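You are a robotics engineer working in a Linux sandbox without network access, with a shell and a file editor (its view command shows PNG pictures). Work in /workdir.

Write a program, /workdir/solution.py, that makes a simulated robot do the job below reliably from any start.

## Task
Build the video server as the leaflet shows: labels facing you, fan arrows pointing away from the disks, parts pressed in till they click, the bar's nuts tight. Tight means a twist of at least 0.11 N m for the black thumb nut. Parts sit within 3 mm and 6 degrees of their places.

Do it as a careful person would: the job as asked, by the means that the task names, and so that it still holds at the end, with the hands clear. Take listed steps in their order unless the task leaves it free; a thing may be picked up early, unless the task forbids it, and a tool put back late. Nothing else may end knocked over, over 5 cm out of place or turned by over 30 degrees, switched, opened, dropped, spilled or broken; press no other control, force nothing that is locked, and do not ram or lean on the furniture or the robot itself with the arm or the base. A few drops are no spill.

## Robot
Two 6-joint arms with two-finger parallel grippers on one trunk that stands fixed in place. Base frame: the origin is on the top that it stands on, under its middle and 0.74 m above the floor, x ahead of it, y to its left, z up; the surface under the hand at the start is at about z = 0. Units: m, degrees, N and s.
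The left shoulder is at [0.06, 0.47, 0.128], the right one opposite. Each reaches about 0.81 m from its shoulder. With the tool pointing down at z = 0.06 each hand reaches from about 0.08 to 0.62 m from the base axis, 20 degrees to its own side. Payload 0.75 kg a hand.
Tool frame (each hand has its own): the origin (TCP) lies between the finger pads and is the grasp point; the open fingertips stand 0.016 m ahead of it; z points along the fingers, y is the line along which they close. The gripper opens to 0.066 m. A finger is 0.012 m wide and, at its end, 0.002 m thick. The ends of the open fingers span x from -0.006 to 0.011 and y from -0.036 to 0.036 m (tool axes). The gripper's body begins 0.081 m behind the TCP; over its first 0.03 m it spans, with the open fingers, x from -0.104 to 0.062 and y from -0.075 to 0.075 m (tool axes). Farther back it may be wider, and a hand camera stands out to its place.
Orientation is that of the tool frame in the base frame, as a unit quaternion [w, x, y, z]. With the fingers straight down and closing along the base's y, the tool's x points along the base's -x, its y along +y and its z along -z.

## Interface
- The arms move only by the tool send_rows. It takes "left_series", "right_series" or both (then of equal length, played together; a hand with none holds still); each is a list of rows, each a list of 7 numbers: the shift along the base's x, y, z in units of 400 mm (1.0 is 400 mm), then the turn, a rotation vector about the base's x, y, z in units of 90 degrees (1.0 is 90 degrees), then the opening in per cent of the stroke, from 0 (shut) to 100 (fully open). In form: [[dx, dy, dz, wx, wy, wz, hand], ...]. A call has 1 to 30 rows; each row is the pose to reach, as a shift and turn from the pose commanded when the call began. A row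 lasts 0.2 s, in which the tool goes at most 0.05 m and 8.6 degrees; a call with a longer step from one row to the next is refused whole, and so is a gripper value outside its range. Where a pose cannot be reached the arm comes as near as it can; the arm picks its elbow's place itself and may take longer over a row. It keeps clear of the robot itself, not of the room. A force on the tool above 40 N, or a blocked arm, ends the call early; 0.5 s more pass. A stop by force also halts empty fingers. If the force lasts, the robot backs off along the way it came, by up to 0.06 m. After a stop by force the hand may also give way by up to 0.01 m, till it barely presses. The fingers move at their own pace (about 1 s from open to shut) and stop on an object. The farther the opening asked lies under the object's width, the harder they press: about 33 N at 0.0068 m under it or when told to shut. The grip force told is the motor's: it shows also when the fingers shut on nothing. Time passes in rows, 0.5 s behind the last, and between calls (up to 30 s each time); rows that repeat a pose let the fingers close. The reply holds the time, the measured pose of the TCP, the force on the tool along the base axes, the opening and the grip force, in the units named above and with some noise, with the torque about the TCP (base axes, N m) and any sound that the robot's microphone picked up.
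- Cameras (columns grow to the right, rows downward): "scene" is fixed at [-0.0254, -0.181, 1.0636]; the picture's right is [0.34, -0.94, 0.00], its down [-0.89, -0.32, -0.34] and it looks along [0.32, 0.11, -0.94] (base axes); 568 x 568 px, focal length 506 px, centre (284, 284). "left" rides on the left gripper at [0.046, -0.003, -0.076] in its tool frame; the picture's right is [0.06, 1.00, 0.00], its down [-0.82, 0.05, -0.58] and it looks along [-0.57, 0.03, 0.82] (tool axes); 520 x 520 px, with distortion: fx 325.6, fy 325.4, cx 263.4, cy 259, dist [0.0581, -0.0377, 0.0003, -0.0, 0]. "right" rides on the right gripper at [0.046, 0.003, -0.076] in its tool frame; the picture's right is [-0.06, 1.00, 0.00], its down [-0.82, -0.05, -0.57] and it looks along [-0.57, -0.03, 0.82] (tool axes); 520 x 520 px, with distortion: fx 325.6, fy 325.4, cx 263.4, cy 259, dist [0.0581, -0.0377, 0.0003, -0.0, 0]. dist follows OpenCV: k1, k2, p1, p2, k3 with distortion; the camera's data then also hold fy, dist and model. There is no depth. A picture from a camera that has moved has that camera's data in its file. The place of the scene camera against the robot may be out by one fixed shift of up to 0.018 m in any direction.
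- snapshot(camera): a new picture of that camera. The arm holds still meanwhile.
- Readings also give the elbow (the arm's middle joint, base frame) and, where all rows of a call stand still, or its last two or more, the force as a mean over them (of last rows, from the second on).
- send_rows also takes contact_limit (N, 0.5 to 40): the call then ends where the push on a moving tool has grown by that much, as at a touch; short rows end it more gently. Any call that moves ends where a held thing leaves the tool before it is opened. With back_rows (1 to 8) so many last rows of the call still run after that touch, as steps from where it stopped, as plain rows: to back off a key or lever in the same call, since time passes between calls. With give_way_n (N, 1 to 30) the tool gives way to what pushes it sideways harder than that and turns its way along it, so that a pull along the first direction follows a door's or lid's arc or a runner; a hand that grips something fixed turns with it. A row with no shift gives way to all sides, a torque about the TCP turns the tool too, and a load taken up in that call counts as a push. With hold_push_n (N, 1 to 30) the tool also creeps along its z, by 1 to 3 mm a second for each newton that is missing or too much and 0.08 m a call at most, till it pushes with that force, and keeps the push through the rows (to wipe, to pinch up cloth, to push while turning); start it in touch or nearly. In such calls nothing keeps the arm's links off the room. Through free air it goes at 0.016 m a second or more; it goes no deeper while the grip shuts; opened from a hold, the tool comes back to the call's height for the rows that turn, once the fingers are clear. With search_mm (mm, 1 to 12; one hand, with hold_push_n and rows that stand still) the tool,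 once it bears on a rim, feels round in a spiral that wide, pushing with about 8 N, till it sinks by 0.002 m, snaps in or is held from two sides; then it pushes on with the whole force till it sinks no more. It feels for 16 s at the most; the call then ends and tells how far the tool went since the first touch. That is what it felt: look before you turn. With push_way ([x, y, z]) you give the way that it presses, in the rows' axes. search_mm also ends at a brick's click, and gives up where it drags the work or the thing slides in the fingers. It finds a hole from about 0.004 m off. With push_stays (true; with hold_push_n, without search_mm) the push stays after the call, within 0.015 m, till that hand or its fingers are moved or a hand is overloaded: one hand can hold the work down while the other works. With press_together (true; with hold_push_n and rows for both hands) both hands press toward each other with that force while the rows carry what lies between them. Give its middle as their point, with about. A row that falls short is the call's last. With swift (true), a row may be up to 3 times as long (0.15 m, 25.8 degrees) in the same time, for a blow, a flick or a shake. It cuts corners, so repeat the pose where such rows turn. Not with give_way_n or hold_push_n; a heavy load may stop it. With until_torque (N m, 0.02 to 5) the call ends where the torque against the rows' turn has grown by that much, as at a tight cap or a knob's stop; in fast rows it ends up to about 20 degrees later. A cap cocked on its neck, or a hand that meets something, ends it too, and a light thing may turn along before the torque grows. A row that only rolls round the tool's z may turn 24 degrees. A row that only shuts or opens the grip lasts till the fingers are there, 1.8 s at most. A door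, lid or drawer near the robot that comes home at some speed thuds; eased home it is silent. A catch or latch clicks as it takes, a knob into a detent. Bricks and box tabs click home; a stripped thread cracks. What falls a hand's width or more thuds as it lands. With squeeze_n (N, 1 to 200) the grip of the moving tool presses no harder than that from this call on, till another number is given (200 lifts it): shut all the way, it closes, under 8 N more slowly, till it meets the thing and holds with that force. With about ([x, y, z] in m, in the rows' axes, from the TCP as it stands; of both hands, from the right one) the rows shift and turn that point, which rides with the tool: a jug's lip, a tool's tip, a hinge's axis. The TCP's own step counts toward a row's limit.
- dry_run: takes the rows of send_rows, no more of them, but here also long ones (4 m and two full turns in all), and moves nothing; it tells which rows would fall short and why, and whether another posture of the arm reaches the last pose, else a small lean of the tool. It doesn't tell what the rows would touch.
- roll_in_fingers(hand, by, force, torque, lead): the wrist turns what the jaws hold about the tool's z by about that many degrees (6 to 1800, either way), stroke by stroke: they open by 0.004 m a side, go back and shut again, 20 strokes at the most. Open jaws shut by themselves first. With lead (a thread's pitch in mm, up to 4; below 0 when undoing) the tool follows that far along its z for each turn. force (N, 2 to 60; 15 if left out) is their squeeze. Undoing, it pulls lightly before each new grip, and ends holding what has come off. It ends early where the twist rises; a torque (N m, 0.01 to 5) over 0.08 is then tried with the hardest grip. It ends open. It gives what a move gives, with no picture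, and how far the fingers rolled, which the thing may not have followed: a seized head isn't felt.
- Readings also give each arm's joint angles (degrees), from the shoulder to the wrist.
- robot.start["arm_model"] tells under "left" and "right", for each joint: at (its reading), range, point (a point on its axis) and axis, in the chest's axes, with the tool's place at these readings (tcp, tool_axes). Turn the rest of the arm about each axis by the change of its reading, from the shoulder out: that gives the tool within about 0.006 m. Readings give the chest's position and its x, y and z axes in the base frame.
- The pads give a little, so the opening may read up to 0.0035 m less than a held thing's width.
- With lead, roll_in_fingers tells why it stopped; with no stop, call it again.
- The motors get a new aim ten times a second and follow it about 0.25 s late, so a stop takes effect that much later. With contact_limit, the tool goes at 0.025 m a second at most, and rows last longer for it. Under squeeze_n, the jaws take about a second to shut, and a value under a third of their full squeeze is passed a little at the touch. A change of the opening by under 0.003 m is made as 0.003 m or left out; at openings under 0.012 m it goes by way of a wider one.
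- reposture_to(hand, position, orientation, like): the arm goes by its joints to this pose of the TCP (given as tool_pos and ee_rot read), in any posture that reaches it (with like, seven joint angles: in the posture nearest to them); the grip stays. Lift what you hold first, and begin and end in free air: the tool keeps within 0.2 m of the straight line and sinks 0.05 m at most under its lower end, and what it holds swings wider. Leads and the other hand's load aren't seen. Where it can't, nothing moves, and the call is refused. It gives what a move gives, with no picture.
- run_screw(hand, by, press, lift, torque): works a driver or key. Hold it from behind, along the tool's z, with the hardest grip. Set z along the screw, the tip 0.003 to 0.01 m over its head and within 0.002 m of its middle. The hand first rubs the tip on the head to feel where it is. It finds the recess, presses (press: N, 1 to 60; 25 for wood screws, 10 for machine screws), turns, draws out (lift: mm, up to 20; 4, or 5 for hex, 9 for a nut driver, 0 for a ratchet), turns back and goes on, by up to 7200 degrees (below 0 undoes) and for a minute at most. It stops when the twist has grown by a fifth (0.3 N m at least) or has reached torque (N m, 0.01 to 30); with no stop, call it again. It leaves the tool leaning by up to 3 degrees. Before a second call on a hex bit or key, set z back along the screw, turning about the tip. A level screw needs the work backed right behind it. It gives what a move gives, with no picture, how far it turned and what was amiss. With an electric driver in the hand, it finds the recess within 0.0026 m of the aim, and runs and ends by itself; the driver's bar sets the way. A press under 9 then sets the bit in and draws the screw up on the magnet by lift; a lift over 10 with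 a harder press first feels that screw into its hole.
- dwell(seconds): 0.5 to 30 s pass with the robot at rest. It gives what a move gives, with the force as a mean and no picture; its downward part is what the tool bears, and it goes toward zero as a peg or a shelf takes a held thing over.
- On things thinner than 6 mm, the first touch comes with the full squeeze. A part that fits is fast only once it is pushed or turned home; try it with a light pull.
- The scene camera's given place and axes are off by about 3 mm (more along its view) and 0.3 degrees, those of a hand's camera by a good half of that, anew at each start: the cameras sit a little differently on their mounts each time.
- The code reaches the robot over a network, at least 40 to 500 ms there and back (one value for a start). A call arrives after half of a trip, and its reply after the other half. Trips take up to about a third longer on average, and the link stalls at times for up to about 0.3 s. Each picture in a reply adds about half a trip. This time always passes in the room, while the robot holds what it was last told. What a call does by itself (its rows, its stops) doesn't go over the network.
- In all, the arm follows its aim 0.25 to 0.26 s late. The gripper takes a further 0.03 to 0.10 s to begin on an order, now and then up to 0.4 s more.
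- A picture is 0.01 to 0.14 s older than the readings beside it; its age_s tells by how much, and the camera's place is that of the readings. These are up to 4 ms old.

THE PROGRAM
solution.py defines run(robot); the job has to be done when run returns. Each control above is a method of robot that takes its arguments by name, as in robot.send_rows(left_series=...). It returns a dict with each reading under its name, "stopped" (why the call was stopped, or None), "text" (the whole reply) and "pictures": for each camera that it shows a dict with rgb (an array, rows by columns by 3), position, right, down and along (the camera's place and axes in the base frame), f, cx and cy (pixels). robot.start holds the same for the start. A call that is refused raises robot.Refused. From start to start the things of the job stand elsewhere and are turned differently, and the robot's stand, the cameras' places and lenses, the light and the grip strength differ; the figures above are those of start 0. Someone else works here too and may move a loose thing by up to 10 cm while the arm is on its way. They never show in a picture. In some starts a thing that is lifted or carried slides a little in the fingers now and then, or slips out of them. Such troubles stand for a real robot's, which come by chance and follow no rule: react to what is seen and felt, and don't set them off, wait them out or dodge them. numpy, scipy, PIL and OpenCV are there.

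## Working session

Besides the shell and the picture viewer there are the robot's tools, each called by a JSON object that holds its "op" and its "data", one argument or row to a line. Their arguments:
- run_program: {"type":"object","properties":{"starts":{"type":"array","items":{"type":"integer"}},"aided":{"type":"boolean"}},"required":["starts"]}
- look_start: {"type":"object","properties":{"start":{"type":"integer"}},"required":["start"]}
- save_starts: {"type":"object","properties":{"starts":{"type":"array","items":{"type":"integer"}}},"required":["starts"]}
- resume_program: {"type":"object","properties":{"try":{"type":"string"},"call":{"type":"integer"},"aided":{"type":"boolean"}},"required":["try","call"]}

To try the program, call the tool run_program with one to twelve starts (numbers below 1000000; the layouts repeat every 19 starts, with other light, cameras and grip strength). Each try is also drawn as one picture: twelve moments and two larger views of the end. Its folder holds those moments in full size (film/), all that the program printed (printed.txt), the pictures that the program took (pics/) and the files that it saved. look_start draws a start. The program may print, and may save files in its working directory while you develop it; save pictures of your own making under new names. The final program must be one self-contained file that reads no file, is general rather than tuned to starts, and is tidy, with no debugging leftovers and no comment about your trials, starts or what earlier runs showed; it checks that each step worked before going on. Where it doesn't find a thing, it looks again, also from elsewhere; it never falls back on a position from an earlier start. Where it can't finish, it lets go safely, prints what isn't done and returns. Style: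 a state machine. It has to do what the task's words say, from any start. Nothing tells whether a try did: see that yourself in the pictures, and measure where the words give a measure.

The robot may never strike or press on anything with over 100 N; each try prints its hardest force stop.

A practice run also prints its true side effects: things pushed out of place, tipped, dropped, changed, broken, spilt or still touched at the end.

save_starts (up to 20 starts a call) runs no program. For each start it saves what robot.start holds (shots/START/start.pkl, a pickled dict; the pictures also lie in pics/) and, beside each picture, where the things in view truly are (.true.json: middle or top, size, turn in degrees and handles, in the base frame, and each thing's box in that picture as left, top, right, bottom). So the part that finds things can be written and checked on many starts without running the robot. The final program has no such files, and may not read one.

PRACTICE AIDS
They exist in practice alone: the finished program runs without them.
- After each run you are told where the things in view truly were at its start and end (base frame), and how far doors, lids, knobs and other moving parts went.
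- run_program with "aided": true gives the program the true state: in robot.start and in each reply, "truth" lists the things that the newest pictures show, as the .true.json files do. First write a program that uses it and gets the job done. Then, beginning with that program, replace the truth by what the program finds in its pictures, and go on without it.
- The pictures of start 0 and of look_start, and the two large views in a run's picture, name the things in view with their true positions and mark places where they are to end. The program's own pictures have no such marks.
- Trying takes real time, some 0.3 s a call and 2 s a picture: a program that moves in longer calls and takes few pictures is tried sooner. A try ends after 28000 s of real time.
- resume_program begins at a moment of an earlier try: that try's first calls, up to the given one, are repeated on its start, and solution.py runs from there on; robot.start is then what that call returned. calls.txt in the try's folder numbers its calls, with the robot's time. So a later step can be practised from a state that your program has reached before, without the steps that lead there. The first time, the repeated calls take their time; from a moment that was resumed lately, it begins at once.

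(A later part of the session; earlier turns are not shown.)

```bash
cd /workdir; cat src/g_arm.py
```

```text
# ----------------------------------------------------------------------------
# An arm: moving it to where it is meant to be, and looking with its camera
# ----------------------------------------------------------------------------

class Trouble(Exception):
    """A step did not go as planned."""


def camera_pose(picture):
    pose = shift(*1000 * np.array(picture["position"]))
    pose[:3, :3] = Rotation.from_matrix(np.c_[picture["right"], picture["down"], picture["along"]]).as_matrix()
    return pose


class Encoder:
    """Turns a picture's camera pose, which is finer and newer than the last reading, into a
    reading. The two differ by a mount on the tool and by a shift in the base frame."""

    def __init__(self):
        self.rows, self.values, self.turns = [np.c_[np.zeros((3, 3)), 0.15 * np.eye(3)]], [np.zeros(3)], []

    def tool(self, reading, camera):
        self.rows.append(np.c_[reading[:3, :3], np.eye(3)])
        self.values.append(camera[:3, 3] - reading[:3, 3])
        self.turns.append(reading[:3, :3].T @ camera[:3, :3])
        places = np.linalg.lstsq(np.vstack(self.rows), np.concatenate(self.values), rcond=None)[0]
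        self.mount = shift(*places[:3])
        self.mount[:3, :3] = Rotation.from_matrix(self.turns).mean().as_matrix()
        return shift(*-places[3:]) @ camera @ inv(self.mount)


class Lag:
    """How far each joint stays behind its aim: a sag, and a friction band on the side of its
    last motion. Both grow with the arm's weight on the joint, and are learnt from the readings."""

    TYPICAL = np.array([[0, 0, 0.12, 0], [0, -1.5, 0.17, 0.8], [0, -1.35, 0.15, 0.62],
                        [0, -4.5, 0.1, 2], [0, -4.5, 0.15, 2], [0, -5, 0.14, 2]])
    ROW_SCATTER, EXACT_SCATTER = np.array([0.14, 0.16, 0.23, 0.19, 0.22, 0.23]), np.full(6, 0.06)
    GIVE = np.array([0.18, 0.18, 0.157, 0.62, 0.62, 0.62])
    PRESLIDE = 0.07

    def __init__(self, chain):
        self.chain, self.values = chain, self.TYPICAL.copy()
        self.covariance = np.array([spread(0.1, 0.01 + 0.22 * abs(sag), 0.04, 0.01 + 0.2 * band)
                                    for _, sag, _, band in self.TYPICAL])
        self.side, self.moved, self.weight = np.zeros(6), np.zeros(6), 0.0

    def terms(self, q, side):
        """What the values are multiplied by."""
        pose, points, axes = self.chain.links(q)
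        elbow, wrist, hand = (np.cross(point - points, axes)[:, 2] / 1000
                              for point in (points[2], points[3], apply(pose, (-10, 0, -100))))
        lever = hand + 0.3 * wrist + 0.5 * elbow * (np.arange(6) < 2)
        return np.c_[np.ones(6), lever, side, side * np.abs(lever)]

    def give(self, q, weight):
        """How much farther the aim has to lie for a weight between the fingers."""
        pose, points, axes = self.chain.links(q)
        return -self.GIVE * weight * np.cross(pose[:3, 3] - points, axes)[:, 2] / 1000

    def aim(self, q, side=np.zeros(6)):
        return q + self.give(q, self.weight) + (self.terms(q, side) * self.values).sum(1)

    def aims(self, q, path):
        aims, steps = [], np.diff([q, *path], axis=0)
        for step, goal in zip(steps, path):
            self.side = np.clip(self.side + step / self.PRESLIDE, -1, 1)
            aims.append(self.aim(goal, self.side))
        self.moved = np.abs(steps).sum(0)
        self.covariance[:, 0, 0] += min(0.015 + 0.002 * norm(self.moved), 0.09) ** 2
        return np.array(aims)

    def learn(self, q, aim, scatter):
        terms, misses = self.terms(q, self.side), aim - self.aim(q, self.side)
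        for j in np.flatnonzero((np.abs(self.side) == 1) & (self.moved > 2 * scatter) & (np.abs(misses) < 1)):
            covariance = self.covariance[j]
            gain = covariance @ terms[j] / (terms[j] @ covariance @ terms[j] + scatter[j] ** 2)
            self.values[j] += gain * misses[j]
            covariance -= np.outer(gain, terms[j] @ covariance)


class Arm:
    """All poses are true ones of the tool, in the kit's frame."""

    HOME = np.array([10.0, -25.0, 105.0, 0.0, 100.0, 0.0])
    EFFORT = np.array([1, 1, 1, 0.7, 0.7, 0.5])
    SWEET_SPOT = 17

    def __init__(self, robot, side, world):
        self.robot, self.side, self.world, self.chain = robot, side, world, Chain(side)
        self.lag, self.opening, self.load, self.clicked = Lag(self.chain), STROKE, None, False
        self.read(robot.start)
        self.encoder = Encoder()
        self.encoder.tool(self.reading, camera_pose(robot.start["pictures"][side]))
        self.mount, self.patch = self.encoder.mount, np.eye(4)
        self.calibration = Calibration(self.chain, world.stand.pose, self.mount)
        self.aim, self.held_width = None, 0.0

    # Readings and kinematics

    def read(self, reply):
        w, x, y, z = reply[self.side + "_ee_rot"]
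        self.reading = shift(*1000 * np.array(reply[self.side + "_tool_pos"]))
        self.reading[:3, :3] = Rotation.from_quat([x, y, z, w]).as_matrix()
        q = self.chain.joints(self.reading)
        self.q = q if np.isfinite(q).all() else np.delete(reply[self.side + "_joint angles"], 2)
        self.width = 1000 * reply[self.side + "_width"]
        self.reply = self.listen(reply)

    def listen(self, reply):
        self.clicked |= any(word in reply.get("heard", "") for word in ("snap", "click"))
        return reply

    def pose_at(self, q):
        return self.patch @ self.calibration.camera(q) @ inv(self.mount)

    @property
    def pose(self):
        return self.pose_at(self.q)

    @property
    def twist(self):
        return self.q[5] * self.chain.sign

    def joints(self, poses):
        return self.calibration.joints(inv(self.patch) @ poses @ self.mount)

    def slack(self, q):
        """How many degrees these postures are from the arm's limits; below 0 if beyond."""
        ends = np.minimum(q - self.chain.LOW, self.chain.HIGH - q).min(-1) - 2.5
        folded = 106 + 0.3 * np.maximum(150 - np.abs(q[..., 5]), 0) - q[..., 4]
        return np.nan_to_num(np.min([ends, folded, q[..., 2] - self.chain.CRANK - 9], 0), nan=-99)

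    # Motion

    def sync(self, aim):
        """Sets the commanded pose outright. For a short way, this is more exact than rows."""
        pose = self.chain.tool(aim)
        x, y, z, w = Rotation.from_matrix(pose[:3, :3]).as_quat().tolist()
        self.read(self.robot.reposture_to(hand=self.side, position=(pose[:3, 3] / 1000).tolist(),
                                          orientation=[w, x, y, z], like=np.insert(aim, 2, 0).tolist()))
        self.aim = None if self.reply["stopped"] else aim
        return self.reply["stopped"]

    def play(self, aims, **options):
        """Sends joint aims as rows. Returns why they were stopped, if they were."""
        if self.aim is None and self.sync(self.lag.aim(self.q)):
            return self.reply["stopped"]
        smooth = [self.aim]
        for aim in aims:
            gap, angle = gap_between(self.chain.tool(smooth[-1]), self.chain.tool(aim))
            smooth += list(np.linspace(smooth[-1], aim, 2 + int(max(gap / 49, angle / 8.4)))[1:])
        for first in range(1, len(smooth), 30):
            origin, chunk = self.chain.tool(self.aim), smooth[first:first + 30]
            rows = [[*(step_between(origin, self.chain.tool(aim)) / np.repeat([400, 90], 3)).tolist(),
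                     float(np.clip(100 * self.opening / STROKE, 0, 100))] for aim in chunk]
            self.read(self.robot.send_rows(**{self.side + "_series": rows}, **options))
            self.aim = chunk[-1]
            if self.reply["stopped"] or "short" in self.reply["text"]:
                self.aim = None
                return self.reply["stopped"] or "fell short"

    def paced(self, path, speed):
        """Rows along a fine path of postures, starting and ending gently."""
        poses = self.chain.tool(path)
        gaps = norm(np.diff(poses[:, :3, 3], axis=0), axis=1) / (0.2 * speed)
        angles = deg(norm(np.diff(poses[:, :3, :3], axis=0), axis=(1, 2))) / 2 ** 0.5 / min(7.6, 1 + speed / 12)
        length = np.r_[0, np.cumsum(np.maximum(gaps, angles) + 1e-9)]
        rows = 1
        while True:
            pace = np.minimum(np.minimum(np.arange(1, rows + 1), np.arange(rows, 0, -1)) * 0.4 + (speed < 70), 1)
            if pace.sum() >= length[-1]:
                marks = np.cumsum(pace) / pace.sum() * length[-1]
                return [np.array([np.interp(mark, length, joint) for joint in path.T]) for mark in marks]
            rows += 1

    def line(self, start, goal):
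        """Postures along the straight way between two poses."""
        step = step_between(start, goal)
        path = self.joints(np.array([nudged(start, step * t) for t in np.linspace(0, 1, 12)]))
        if not np.isfinite(path).all():
            raise Trouble("the way is out of reach")
        return path

    def follow(self, legs, free=True, settle=2):
        """Runs legs of (path, speed). Free motion teaches the lag and must not be stopped."""
        rows = [row for path, speed in legs for row in self.paced(path, speed)]
        stopped = self.play(self.lag.aims(self.q, rows + rows[-1:] * settle))
        if stopped and free:
            raise Trouble("the arm was stopped: " + stopped)
        if free:
            self.lag.learn(self.q, self.aim, Lag.ROW_SCATTER)

    def slide(self, goal, free=True):
        """Goes straight to a pose in short, exact moves. Joints that turn round first take up their friction."""
        start, step = self.pose, step_between(self.pose, goal)
        length = norm(step[:3]) + 2 * norm(step[3:])
        shares = list(np.linspace(0, 1, 2 + int(length / 30))[1:])
        if length > 3 and ((self.line(start, goal)[-1] - self.q) * self.lag.side < -0.15)[1:3].any():
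            shares.insert(0, 1.5 / length)
        for share in shares:
            stopped = self.sync(*self.lag.aims(self.q, self.line(start, nudged(start, share * step))[-1:]))
            if stopped:
                raise Trouble("the arm was stopped: " + stopped)
            if free:
                self.lag.learn(self.q, self.aim, Lag.EXACT_SCATTER)

    def settle_at(self, goal, tolerance=0.5):
        """Comes down to a pose, again if it lands too far beside it."""
        for attempt in range(4):
            if attempt:
                self.slide(shift(z=2.5) @ goal)
            self.slide(goal)
            if norm(step_between(goal, self.pose)[:3] * [1, 1, 0.6]) < tolerance * (1 + 0.3 * attempt):
                break

    def press(self, force):
        """Leans straight down, by aiming each joint as far beyond as it will give."""
        give = self.lag.give(self.q, -force)
        side = np.where(np.abs(give) > 0.3, np.sign(give), self.lag.side)
        shares = [*np.linspace(0, 1, 3 + int(force / 5)), 1, 1]
        self.play([self.lag.aim(self.q, side) + share * give for share in shares])

    def push(self, force, seconds=0.6, **options):
        """Lets the robot press straight down, with the rows standing still. Returns why it stopped, if it did."""
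        rows = [[0.0] * 6 + [100 * self.opening / STROKE]] * round(seconds / 0.2)
        way = (self.reading @ inv(self.pose))[:3, :3] @ -Z
        self.read(self.robot.send_rows(**{self.side + "_series": rows}, hold_push_n=force,
                                       push_way=way.tolist(), **options))
        self.aim = None
        return self.reply["stopped"] or ""

    def relax(self, force=0):
        """Takes all force off what the hand touches, or all but this much downward."""
        aim = self.lag.aim(self.q) + self.lag.give(self.q, -force)
        if self.aim is None:
            self.sync(aim)
        else:
            self.play(np.linspace(self.aim, aim, 3)[1:])

    def grip(self, opening):
        self.opening = min(opening, STROKE)
        return self.play([self.lag.aim(self.q) if self.aim is None else self.aim])

    def roll(self, angle, torque, pace=23.9):
        """Turns the hand about its own axis until the torque is met. Returns whether it was."""
        if self.aim is None:
            self.relax()
        axis = self.chain.tool(self.aim)[:3, 2]
        turns = [0, *np.linspace(0, angle, 1 + int(np.ceil(abs(angle) / pace)))[1:], angle]
        rows = [[0.0, 0.0, 0.0, *(axis * t / 90).tolist(), 100 * self.opening / STROKE] for t in turns]
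        self.read(self.robot.send_rows(**{self.side + "_series": rows}, until_torque=torque))
        self.aim = self.aim + np.eye(6)[5] * self.chain.sign * angle
        if self.reply["stopped"] or "short" in self.reply["text"]:
            self.aim = None
        return "torque" in (self.reply["stopped"] or "")

    # The load

    def take(self, part, grip):
        """Notes a part as held. The pads centre and align it; the rest is as the hand came down."""
        miss = inv(part.pose @ grip) @ self.pose
        part.in_hand = inv(grip @ shift(miss[0, 3], 0, miss[2, 3]) @ ry(turn_of(miss)[1]))
        part.carrier, self.load, self.lag.weight, self.held_width = None, part, part.kind.weight, self.width

    def let_go(self):
        self.load.in_hand, self.load, self.lag.weight = None, None, 0.0

    def dropped(self):
        return self.load and self.width < min(self.held_width - 1.5, 0.6 * self.held_width)

    def find_load(self, view, suspect):
        """Fits the load to a view, as it was taken. A bulky or suspect one is also tried as it may have slid."""
        part, axes, results = self.load, np.kron(np.eye(2), self.pose[:3, :3]), []
        priors = [(spread(0.8, 0.4, 0.8, 1, 1.5, 1), 0), (spread(4, 0.5, 4, 2, 10, 2), 0.12)]
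        for prior, handicap in priors[:1 + (suspect or part.kind.bulky)]:
            part.pose = self.pose @ part.in_hand
            fit = align([view], [part], apply(self.pose, TIP - 6 * Z), axes @ prior @ axes.T)
            results.append((fit.share - handicap, part.pose))
        part.share, part.pose = max(results, key=lambda result: result[0])
        read_marks(part, view)
        part.in_hand = inv(self.pose) @ part.pose

    # Finding a way

    def clear(self, q, relief, ease=TRAVEL):
        """Whether the arm, with its load or with open fingers, is clear of everything in these postures."""
        poses = self.pose_at(q)
        free = relief.admits(poses, self.width if self.load else STROKE, ease)
        if self.load:
            free &= relief.above(poses @ self.load.in_hand, self.load.kind.skin,
                                 relief.MAPS[ease, 0], 0.8 * relief.HEADROOM[ease, 0]) > 0
        _, joints, _ = self.chain.links(q + self.calibration.offsets)
        forearm = apply(self.calibration.base, np.linspace(joints[:, 2], joints[:, 3], 8))
        heights = relief.height(forearm[..., 0], forearm[..., 1], 5)
        return free & (forearm[..., 2] - 45 > heights).all(0)

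    def raised(self, q):
        """Postures above this one: straight up, and swung up at the shoulder."""
        straight = self.joints(np.array([shift(z=height) @ self.pose_at(q) for height in (35, 80)]))
        swung = np.clip(q + np.outer((5, 12, 20, 30), [0, -1, 0, 0, 1, 0]), self.chain.LOW + 3, self.chain.HIGH - 3)
        return [*straight[self.slack(straight) > -1], *swung]

    def route(self, start, goal):
        """The quickest legs between two postures, by way of others. Less room means less speed."""
        relief = self.world.relief(self.load)
        others = (start + goal) / 2 + np.random.default_rng(0).normal(size=(120, 6)) * [25, 25, 25, 20, 25, 20]
        others = others[self.slack(others) > 0]
        nodes = np.array([start, goal, *self.raised(start), *self.raised(goal), *others[self.clear(others, relief)][:30]])
        costs, legs = 12 + norm((nodes[:, None] - nodes) * self.EFFORT, axis=2), {}
        while len(legs) < 200:
            totals, before = dijkstra(costs, indices=0, return_predecessors=True)
            if totals[1] == np.inf:
                break
            hops = [(before[1], 1)]
            while hops[0][0]:
                hops.insert(0, (before[hops[0][0]], hops[0][0]))
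            if all(hop in legs for hop in hops):
                return [legs[hop] for hop in hops]
            a, b = next(hop for hop in hops if hop not in legs)
            path = np.linspace(nodes[a], nodes[b], 3 + int(np.abs(nodes[a] - nodes[b]) @ [1, 1, 0.8, 0.4, 0.4, 0.25]))
            for ease, speed, toll in ((TRAVEL, 220, 1), (NEAR, 90, 6), (TIGHT, 45, 20), (None, 0, np.inf)):
                if not ease or self.clear(path[2 * (a == 0):len(path) - (b == 1)], relief, ease).all():
                    costs[a, b], legs[a, b] = toll * costs[a, b], (path, speed)
                    break
        raise Trouble("there is no clear way")

    def over(self, pose, least):
        """The lowest posture straight above a pose from which the arm can travel."""
        q = self.joints(np.array([shift(z=height) @ pose for height in np.arange(least, 160, 8)]))
        q = q[np.logical_and.accumulate(self.slack(q) > -2)]
        if not len(q):
            raise Trouble("there is no room above")
        relief = self.world.relief(self.load)
        return q[(self.clear(q, relief).astype(int) + self.clear(q, relief, NEAR)).argmax()]

    def way_up(self, least):
        """The leg that takes the hand out from between things."""
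        return self.line(self.pose, self.pose_at(self.over(self.pose, least))), 90

    def rise(self, least):
        self.follow([self.way_up(least)], free=False, settle=0)

    def travel(self, goal, before=(), after=()):
        """Goes to a posture through free air, between the given legs."""
        self.opening = self.opening if self.load else STROKE
        start = before[-1][0][-1] if before else self.q
        self.follow([*before, *self.route(start, goal), *after])
        self.patch = np.eye(4)

    def park(self):
        if np.abs(self.q - self.HOME).max() > 5:
            self.travel(self.HOME)

    # Sight

    def riders(self):
        return [Body(finger_mask(round(self.width)), inv(self.mount))]

    def snap(self):
        picture = self.listen(self.robot.snapshot(camera=self.side))["pictures"][self.side]
        q = self.q = self.chain.joints(self.encoder.tool(self.reading, camera_pose(picture)))
        if self.load:
            self.load.pose = self.pose @ self.load.in_hand
        view = View(picture, self.patch @ self.calibration.camera(q), self.world.bodies(), self.riders())
        view.q = q
        return view

    def register(self, view):
        """Lays a view on the kit's edges. Returns the fit, if it can be trusted."""
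        view.pose = expected = self.calibration.camera(view.q)
        fit = align([view], self.world.kit, expected[:3, 3], self.calibration.doubt(view.q), move_views=True)
        if fit.share > 0.35 and fit.count > 25:
            return fit
        view.pose = expected

    def track(self, view, carrier):
        """Follows the chassis or the tray, if it is seen much better somewhere else than where it was."""
        riders = [carrier, *(part for part in self.world.parts if part.carrier is carrier)]
        results, before, usual = [], carrier.pose, np.trace(self.calibration.doubt(view.q)[:2, :2]) ** 0.5
        for doubt, handicap in ((usual, 0), (2.5, 0.07), (8, 0.15)):
            fit = align([view], riders, self.pose[:3, 3], spread(doubt, doubt, 0.3, 0.03, 0.03, doubt / 2.5))
            results.append((fit.share - handicap, fit, carrier.pose))
            self.world.move(carrier, before)
            if fit.share > 0.7:
                break
        _, fit, pose = max(results, key=lambda result: result[0])
        if fit.share > 0.45 and fit.count > 60 and norm(fit.step[:2]) + abs(fit.step[5]) > 0.8 + 1.5 * usual:
            self.world.move(carrier, pose)

    def look(self, carrier=None):
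        """A picture, with its pose corrected by the kit. It also teaches the calibration."""
        self.patch = np.eye(4)
        view = self.snap()
        if carrier:
            self.track(view, carrier)
        fit = self.register(view)
        if fit:
            self.calibration.add(view.q, nudged(view.pose, fit.bias), fit.information)
            self.patch = view.pose @ inv(self.calibration.camera(view.q))
        return view

    def would_see(self, q, point):
        x, y, z = apply(inv(self.calibration.camera(q)), point)
        return abs(x) < 0.5 * z and -0.55 * z < y < 0.3 * z

    def vantage(self, point, distance, dislike=lambda ways: 0, slants=(0, 15, 30, 45), near=None):
        """A posture from which the camera sees the point, if there is one. Dislike rates the ways of looking."""
        circle = np.arange(0, 360, 22.5)
        slant, azimuth, roll = (a.ravel() for a in np.meshgrid(slants, circle, circle))
        cameras = np.tile(np.eye(4), (len(slant), 1, 1))
        cameras[:, :3, :3] = spin(2, azimuth) @ spin(1, 180 - slant) @ spin(2, roll)
        ways = cameras[:, :3, 2].copy()
        cameras[:, :3, 3] = point - distance * ways
        q = self.calibration.joints(cameras @ rx(-self.SWEET_SPOT))
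        cost = norm((q - (self.q if near is None else near)) * self.EFFORT, axis=1) + 0.6 * slant + dislike(ways)
        order = np.flatnonzero((self.slack(q) > 0) & ((slant > 0) | (azimuth == 0)))
        order = order[np.argsort(cost[order])]
        relief, screen = self.world.relief(self.load), self.world.relief(self.load, *self.world.unsurveyed)
        sight = np.outer(np.linspace(0, distance - 25, 80), Z)
        for first in range(0, len(order), 24):
            ids = order[first:first + 24]
            ids = ids[self.clear(q[ids], relief) & (screen.above(cameras[ids], sight) > 0)]
            if len(ids):
                return q[ids[0]]

    def find_kit(self):
        """The first sighting of the kit, which is told by its two green boards."""
        for k in range(6):
            posture = self.vantage(np.array([10.0, 0, 20]) + 30 * (k % 3) * self.chain.sign * Y, 340,
                                   lambda ways: 90 * norm(ways - rz(25 * (k % 2))[:3, :3] @ [0.4, 0, -0.9], axis=1))
            if posture is not None:
                self.travel(posture)
            view = self.snap()
            for pose in [inv(place) @ view.pose for place in green_places(view)]:
                view.pose = pose
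                pivot = view.on_level(view.centre - [0, 100], PCB)
                align([view], self.world.kit, pivot, spread(9, 9, 7, 2.5, 2.5, 2.5), move_views=True, finest=2)
                fit = align([view], self.world.kit, view.pose[:3, 3], spread(3, 3, 3, 0.7, 0.7, 0.7), move_views=True)
                if fit.share > 0.42:
                    self.calibration.add(view.q, view.pose, fit.information)
                    self.world.stand.pose = self.calibration.base
                    return view
        raise Trouble("the kit is not to be seen")

    def find_fingers(self, views):
        """Corrects the camera's place on the hand by the open fingers in some pictures."""
        fingers = Body(fingertip_shape(self.width), np.eye(4))
        views = [copy.copy(view) for view in views]
        for view in views:
            view.pose, view.scenery, view.riders = self.mount, [BACKDROP], []
        fit = align(views, [fingers], self.mount[:3, 3], spread(1.8, 1.4, 2.2, 0.15, 0.15, 0.15))
        if fit.share > 0.3:
            self.mount = inv(fingers.pose) @ self.mount


def green_places(view):
    """Poses of the kit that lay its boards on the green in a picture, the best first."""
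    pitch = 6.0
    xs, ys = np.arange(-330, 330, pitch), np.arange(-420, 420, pitch)
    points = np.stack(np.meshgrid(xs, ys, [PCB], indexing="ij"), -1).reshape(-1, 3)
    colours = view.colours(view.project(points).reshape(len(xs), len(ys), 2), 1.5)
    shown = view.sees(view.scene()[-1:], points).reshape(len(xs), len(ys))
    green = colours[..., 1] > 1.25 * np.maximum(colours[..., 0], colours[..., 2]) + 2
    evidence = (shown * np.where(green, 1, -0.25)).astype(np.float32)
    grid = np.stack(np.meshgrid(np.arange(-162, 163, pitch), np.arange(-240, 241, pitch), indexing="ij"), -1)
    peaks = []
    for yaw in (-12, -6, 0, 6, 12):
        x, y = np.moveaxis(grid @ rz(yaw)[:2, :2], -1, 0)
        pattern = np.full(x.shape, -0.7, np.float32)
        for (x0, x1), (y0, y1) in (MAINBOARD, BACKPLANE):
            pattern[(x > x0) & (x < x1) & (y > y0) & (y < y1)] = 1
        score = cv2.filter2D(evidence, -1, pattern, borderType=cv2.BORDER_CONSTANT)
        peaks += [(score[i, j] * (1 - abs(yaw) / 200), xs[i], ys[j], yaw)
                  for i, j in np.argwhere((score == cv2.dilate(score, np.ones((15, 15)))) & (score > 0))]
    places = []
    for _, x, y, yaw in sorted(peaks, reverse=True):
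        if all(norm(place[:2, 3] - (x, y)) > 40 for place in places):
            places.append(shift(x, y) @ rz(yaw))
    return places[:3]
```

```bash
cd /workdir; cat src/k_job.py
```

```text
# ----------------------------------------------------------------------------
# The job, as a state machine
# ----------------------------------------------------------------------------

SURVEY = {"right": ((130, -120), (130, 30), (-200, -30), (-200, -250), (-60, -290), (-50, -420), (120, -420),
                    (260, -330), (90, -260)),
          "left": ((130, 120), (260, 280), (130, 330), (20, 290), (-110, 330), (-200, 200))}

# Where a part that bears on a rim is tried next: along the pads, in which it may have slid, and across them.
PROBES = 1.1 * np.array(sorted(((along, across) for along in range(-4, 5) for across in (0, -1, 1)
                                if abs(along) < 3 or not across), key=lambda probe: norm(probe * np.array([1, 1.2]))))


class Job:
    """Each state is a method that returns the next state. Trouble leads to recover."""

    PATIENCE = 9

    def __init__(self, robot):
        self.robot, self.world = robot, World()
        self.arms = [Arm(robot, side, self.world) for side in SURVEY]
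        self.finder, self.steps = Finder(self.world), list(STEPS)
        self.arm, self.part, self.transfer, self.place = self.arms[0], None, None, None
        self.unsurveyed, self.survey_views = list(self.arms), []
        self.setbacks, self.plans, self.looks = 0, 0, []
        self.unwound, self.strokes, self.firm = None, 0, 0

    def run(self):
        state = self.survey
        while state:
            try:
                state = state()
            except (Trouble, self.robot.Refused) as trouble:
                print(f"Trouble in {state.__name__}: {trouble}")
                self.setbacks += 1
                state = self.recover if self.setbacks <= self.PATIENCE else self.give_up

    # Helpers

    def use(self, arm):
        """Makes an arm the working one, with the other out of its way."""
        if arm is not self.arm or not self.survey_views:
            self.arm = self.arms[arm is self.arms[0]]
            self.arm.park()
        self.arm = arm
        return arm

    def nearest_arms(self, point):
        return sorted(self.arms, key=lambda arm: norm(apply(arm.calibration.base, arm.chain.shoulder) - point)
                      - 70 * (arm is self.arm))

    def look_at(self, point, distance, arms=None, carrier=None, **wishes):
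        """A picture of a point, by the nearest arm that can take it."""
        for arm in arms or self.nearest_arms(point):
            for farther in (0, 40, 90):
                posture = arm.vantage(np.array(point, float), distance + farther, **wishes)
                if posture is not None:
                    self.use(arm).travel(posture)
                    return arm.look(carrier)

    def seat(self):
        """The seat of the step at hand. A nut is put on aslant where the arm is at full stretch."""
        kind, seat = self.steps[0]
        seat = self.world.chassis.pose @ seat
        if kind is THUMB_NUT:
            arm = self.nearest_arms(seat[:3, 3])[0]
            way = (seat[:3, 3] - apply(arm.calibration.base, arm.chain.shoulder)) * [1, 1, 0]
            seat = placed(turn(np.interp(norm(way), (520, 560), (0, 10)) * np.cross(unit(way), Z)) @ seat, seat[:3, 3])
        return seat

    def tool_at(self, height):
        """The hand's pose with its load this high over the target."""
        return shift(z=height) @ self.target() @ inv(self.part.in_hand)

    def target(self):
        return self.holder().pose @ self.place if self.holder() else self.place

    def holder(self):
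        return {"seat": self.world.chassis, "rack": self.world.tray}.get(self.transfer.role)

    def height(self):
        """How high the load is over the target."""
        return (self.arm.pose @ self.part.in_hand)[2, 3] - self.target()[2, 3]

    def descend(self, heights, allowance):
        """Lowers the load step by step. Returns whether it has kept up."""
        for height in heights:
            self.arm.slide(self.tool_at(height), free=False)
            if self.height() > height + allowance:
                return False
        return True

    def probe_rim(self, entry):
        """Lowers the load gently into deep guides. While it bears on their rim, it is tried a little aside."""
        arm, part, in_hand = self.arm, self.part, self.part.in_hand
        across = unit(arm.pose[:3, 1] * [1, 1, 0])
        for probe in PROBES @ [np.cross(across, Z), across] @ arm.pose[:3, :3]:
            part.in_hand = shift(*probe) @ in_hand
            arm.settle_at(self.tool_at(entry + 2.5))
            if self.descend(entry - np.array([1.5, 3.7, 6]), 1.8 + 0.6 * part.failures):
                return True
            arm.slide(self.tool_at(entry + 5), free=False)
        part.in_hand = in_hand
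        return False

    def feel_rim(self, entry, end):
        """Sets the load in a shallow seat. Unless it is clearly in, the robot feels for the way."""
        arm = self.arm
        arm.settle_at(self.tool_at(entry + 2.5))
        if self.descend([end - 2], 3.2) or arm.clicked:
            return True
        found = "sank" in arm.push(8, search_mm=4) or arm.clicked
        if found:
            self.part.in_hand = inv(arm.pose) @ shift(z=self.height()) @ self.target()
        return found

    def nut_grip(self):
        """The hand's pose round a nut on its stud, wound back for a stroke. A firm nut is taken off centre."""
        twist, aside = (-30, 2.5) if self.firm else (-WIND, 0.5)
        return placed(self.unwound @ rz(twist), self.seat()[:3, 3] + 5.2 * Z) @ shift(-aside, 0, -10), twist

    def lose_load(self):
        self.part.pose = self.arm.pose @ self.part.in_hand
        self.arm.let_go()
        self.finder.forget(self.part)

    def look_at_load(self):
        """Checks the load and its target. Returns whether the plan still holds."""
        arm, part, before = self.arm, self.part, self.part.in_hand
        arm.find_load(arm.look(self.holder()), part.failures % 3 == 2)
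        if arm.dropped() or (arm.held_width < 2 and part.share < 0.25):
            self.lose_load()
            raise Trouble(f"the {part.kind.name} is not in the hand")
        gap, angle = gap_between(before, part.in_hand)
        return gap < 4 and angle < 6 and self.transfer.role in self.first_stops()

    def first_stops(self):
        """Where the part may go next. It is put down to be taken anew if it keeps
        failing, or if its marks have not been made out."""
        part = self.part
        if self.arm.load and part.kind.ups and part.failures % 3 == 2:
            return ["spot"]
        return ["spot", "rack"] + ["seat"] * (len(part.likely_poses()) == 1)

    # States that find things

    def survey(self):
        """Each arm finds the kit and looks over its side of the table."""
        while self.unsurveyed:
            arm = self.use(self.unsurveyed[0])
            views = [arm.find_kit(), *(self.look_at((x, y, 10), 290, [arm]) for x, y in SURVEY[arm.side])]
            views = [view for view in views if view]
            arm.find_fingers(views)
            for view in views:
                view.riders = arm.riders()
                arm.register(view)
            self.survey_views += views
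            self.unsurveyed.pop(0)
        find_leaflet(self.world, self.survey_views)
        self.world.unsurveyed = []
        self.finder.search(self.survey_views)
        return self.choose

    def choose(self):
        """Takes up the next step, once everything has been found."""
        if not self.steps:
            return self.finish
        kind, seat = self.steps[0][0], self.seat()
        parts = self.world.loose(kind)
        if self.finder.missing() and self.finder.fruitless < (8 if parts else 30):
            return self.search
        if not parts:
            print(f"The {kind.name} was not found.")
            return self.give_up
        if self.part not in parts:
            self.part = min(parts, key=lambda part: (part.carrier is not self.world.chassis, part.failures,
                                                     norm(part.pose[:3, 3] - seat[:3, 3])))
            self.plans, self.looks = 0, []
        doubtful = len(self.part.likely_poses()) > 1 or (self.part.failures and not self.looks)
        if doubtful and len(self.looks) < 3:
            return self.examine
        return self.return_to_nut if kind is THUMB_NUT and self.part.carrier else self.plan

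    def search(self):
        point, distance = self.finder.next_place(self.arms)
        view = self.look_at(point + 10 * Z, distance)
        self.finder.search([view] if view else [])
        return self.choose

    def examine(self):
        """Looks at the part from close by, from a side on which its marks may be."""
        part = self.part
        faces = np.array([pose[:3, :3] @ mark.outward() for pose in part.likely_poses()
                          for mark in part.shape.marks[:1]]).reshape(-1, 3)
        earlier = np.reshape(self.looks, (-1, 3))
        view = self.look_at(part.pose[:3, 3] + 8 * Z, 170, None, part.carrier, slants=(15, 30, 45, 60), dislike=lambda ways: (
            200 * (ways @ earlier.T > 0.9).sum(1) - 350 * np.clip(-ways @ faces.T - 0.3, 0, 0.4).sum(1)))
        if not view:
            raise Trouble(f"there is no place from which to see the {part.kind.name}")
        self.looks.append(unit(part.pose[:3, 3] - view.pose[:3, 3]))
        self.finder.revisit(view, part)
        return self.choose

    def plan(self):
        self.plans += 1
        if self.plans > 12:
            raise Trouble(f"the {self.part.kind.name} keeps needing a new plan")
        self.transfer = Planner(self.world, self.arms, self.part, self.seat(), self.first_stops()).first_transfer()
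        if not self.transfer:
            raise Trouble(f"no grip takes the {self.part.kind.name} to its seat")
        self.place = inv(self.holder().pose) @ self.transfer.target if self.holder() else self.transfer.target
        self.part.pose = self.transfer.start
        if self.arm.load:
            self.part.in_hand = inv(self.transfer.grip)
        return self.carry if self.arm.load else self.approach

    # States that move a part

    def approach(self):
        """Comes over the part and fits it again, as it may have been moved."""
        part, arm = self.part, self.use(self.transfer.arm)
        before, doubts = part.pose, len(part.likely_poses())
        hover = arm.over(part.pose @ self.transfer.grip, 50)
        if arm.would_see(hover, part.pose[:3, 3]):
            arm.travel(hover)
            view = arm.look(part.carrier)
        else:
            view = self.look_at(part.pose[:3, 3], 150, [arm], part.carrier, near=hover)
        if view:
            self.finder.revisit(view, part)
        gap, angle = gap_between(before, part.pose)
        if part not in self.world.parts or gap > 3 or angle > 6 or len(part.likely_poses()) != doubts:
            return self.choose
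        if np.abs(arm.q - hover).max() > 3:
            arm.travel(hover)
        return self.grasp

    def grasp(self):
        """Takes the part. One that stands straight in its seat is not lifted at first, but pressed again."""
        part, arm, width = self.part, self.arm, self.transfer.width
        tool, seated = part.pose @ self.transfer.grip, part.carrier is self.holder() is self.world.chassis
        arm.clicked = False
        arm.grip(self.transfer.openings[0])
        arm.settle_at(tool, 0.7)
        if gap_between(tool, arm.pose)[0] > 3:
            raise Trouble(f"the fingers did not get round the {part.kind.name}")
        arm.grip(0)
        if not width - 4.5 < arm.width < width + 1.5:
            arm.grip(self.transfer.openings[0])
            raise Trouble(f"the fingers shut to {arm.width:.0f} mm on the {part.kind.name}")
        arm.take(part, self.transfer.grip)
        straight = part.pose[2, 2] > np.cos(rad(2)) and self.height() < part.kind.fitting.end + 2
        return self.press if seated and straight and part.kind.fitting.force and part.failures % 2 else self.carry

    def carry(self):
        """Takes the part to just over its target, and sees how it lies in the hand."""
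        arm = self.arm
        goal = self.tool_at(12 + (self.part.kind.fitting.entry if self.holder() else 0))
        over = arm.over(goal, 0)
        arm.travel(over, [arm.way_up(20)], [(arm.line(arm.pose_at(over), goal), 90)])
        if not self.look_at_load():
            return self.plan
        return self.insert if self.holder() else self.set_down

    def set_down(self):
        self.arm.slide(self.tool_at(-1), free=False)
        return self.release

    def insert(self):
        """Takes the part past the rim of its place and down until it rests, which has to be at the right height."""
        arm, part, (entry, end, force, _) = self.arm, self.part, self.part.kind.fitting
        if self.transfer.role == "rack":
            end = force = 0
        arm.clicked, deep = False, entry - end > 8
        if not (self.probe_rim(entry) if deep else self.feel_rim(entry, end)):
            raise Trouble(f"the {part.kind.name} does not go in")
        if deep:
            self.descend(np.linspace(entry - 6, end - 1.5, 2 + int((entry - end - 4.5) / 10))[1:], 5)
        if not arm.clicked and self.height() > end + 2.3 + 0.7 * part.failures:
            raise Trouble(f"the {part.kind.name} sticks")
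        return self.screw if part.kind is THUMB_NUT else self.press if force else self.release

    def press(self):
        """Presses on the part, and once more harder if it does not click."""
        arm, force = self.arm, self.part.kind.fitting.force
        if not arm.clicked:
            arm.press(min(force, 26))
        if not arm.clicked:
            arm.push(min(force + 6, 30), 1.0)
        return self.release

    def screw(self):
        """One stroke on the nut. It is tight once three strokes in a row meet the torque."""
        arm, part, before = self.arm, self.part, self.arm.twist
        if arm.load:
            self.unwound, self.strokes, self.firm = arm.pose @ rz(-before), 0, 0
        met = arm.roll(WIND - before, *((0.2, 8) if self.firm else (0.16, 23.9)))
        self.firm = self.firm + 1 if met and arm.twist - before < 30 else int(met)
        self.strokes += 1
        if arm.load:
            arm.let_go()
            part.pose, part.carrier = self.world.chassis.pose @ self.steps[0][1], self.world.chassis
        if self.firm == 3:
            return self.release
        if self.strokes == 16:
            raise Trouble("the nut does not get tight")
        arm.grip(30)
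        arm.slide(shift(z=8) @ arm.pose, free=False)
        arm.roll(self.nut_grip()[1] - arm.twist, 5)
        return self.regrip

    def return_to_nut(self):
        """A nut that is on its stud is never lifted again."""
        arm, self.strokes, self.firm = self.use(self.transfer.arm), 0, 0
        arm.travel(arm.over(self.nut_grip()[0], 20))
        arm.grip(30)
        return self.regrip

    def regrip(self):
        arm = self.arm
        arm.look(self.world.chassis)
        arm.settle_at(self.nut_grip()[0], 1.0)
        arm.grip(0)
        if not 15 < arm.width < 24:
            raise Trouble("the fingers missed the nut")
        arm.relax(2)
        return self.screw

    def release(self):
        arm, part = self.arm, self.part
        arm.relax()
        arm.grip(self.transfer.openings[1])
        if arm.load:
            arm.let_go()
            part.pose, part.carrier, self.looks = self.target(), self.holder(), []
        arm.rise(40)
        return self.check if self.transfer.role == "seat" else self.choose

    def check(self):
        """A part counts as built in if it has clicked, or else if it is seen in its seat."""
        arm, part, kind = self.arm, self.part, self.part.kind
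        arm.grip(STROKE)
        view, seat = arm.look(self.world.chassis), part.pose
        if kind.fitting.force and not arm.clicked:
            raise Trouble(f"the {kind.name} has not clicked")
        if not kind.fitting.force:
            fit = align([view], [part], seat[:3, 3], spread(0.6, 0.6, 2, 2, 2, 1))
            gap, angle = gap_between(seat, part.pose)
            if fit.share < 0.35 or gap > 2.8 or angle > 5:
                raise Trouble(f"the {kind.name} is not in its seat")
        part.built, self.setbacks = True, 0
        self.steps.pop(0)
        print(f"The {kind.name} is in.")
        return self.choose

    # States that end things

    def recover(self):
        """Gets the hand into free air, and finds out whether it still holds its load."""
        arm = self.arm
        if self.part:
            self.part.mishaps.append((arm, arm.pose))
        arm.relax()
        if arm.dropped():
            self.lose_load()
        if not arm.load and not arm.opening:
            arm.grip(arm.width + 10)
        arm.rise(15)
        if self.unsurveyed:
            return self.survey
        if arm.load:
            self.plans = 0
            self.look_at_load()
            return self.plan
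        self.part = None
        return self.choose

    def give_up(self):
        """Puts down what is held, and says what is left."""
        for kind, _ in self.steps:
            print(f"Not done: the {kind.name}.")
        with contextlib.suppress(Trouble, self.robot.Refused):
            self.arm.relax()
            for _ in range(3 if self.arm.load else 0):
                self.arm.push(3)
            self.arm.grip(self.arm.width + 10)
            if self.arm.load:
                self.arm.let_go()
            self.arm.rise(40)
            self.finish()

    def finish(self):
        self.arm.park()


def run(robot):
    Job(robot).run()
```

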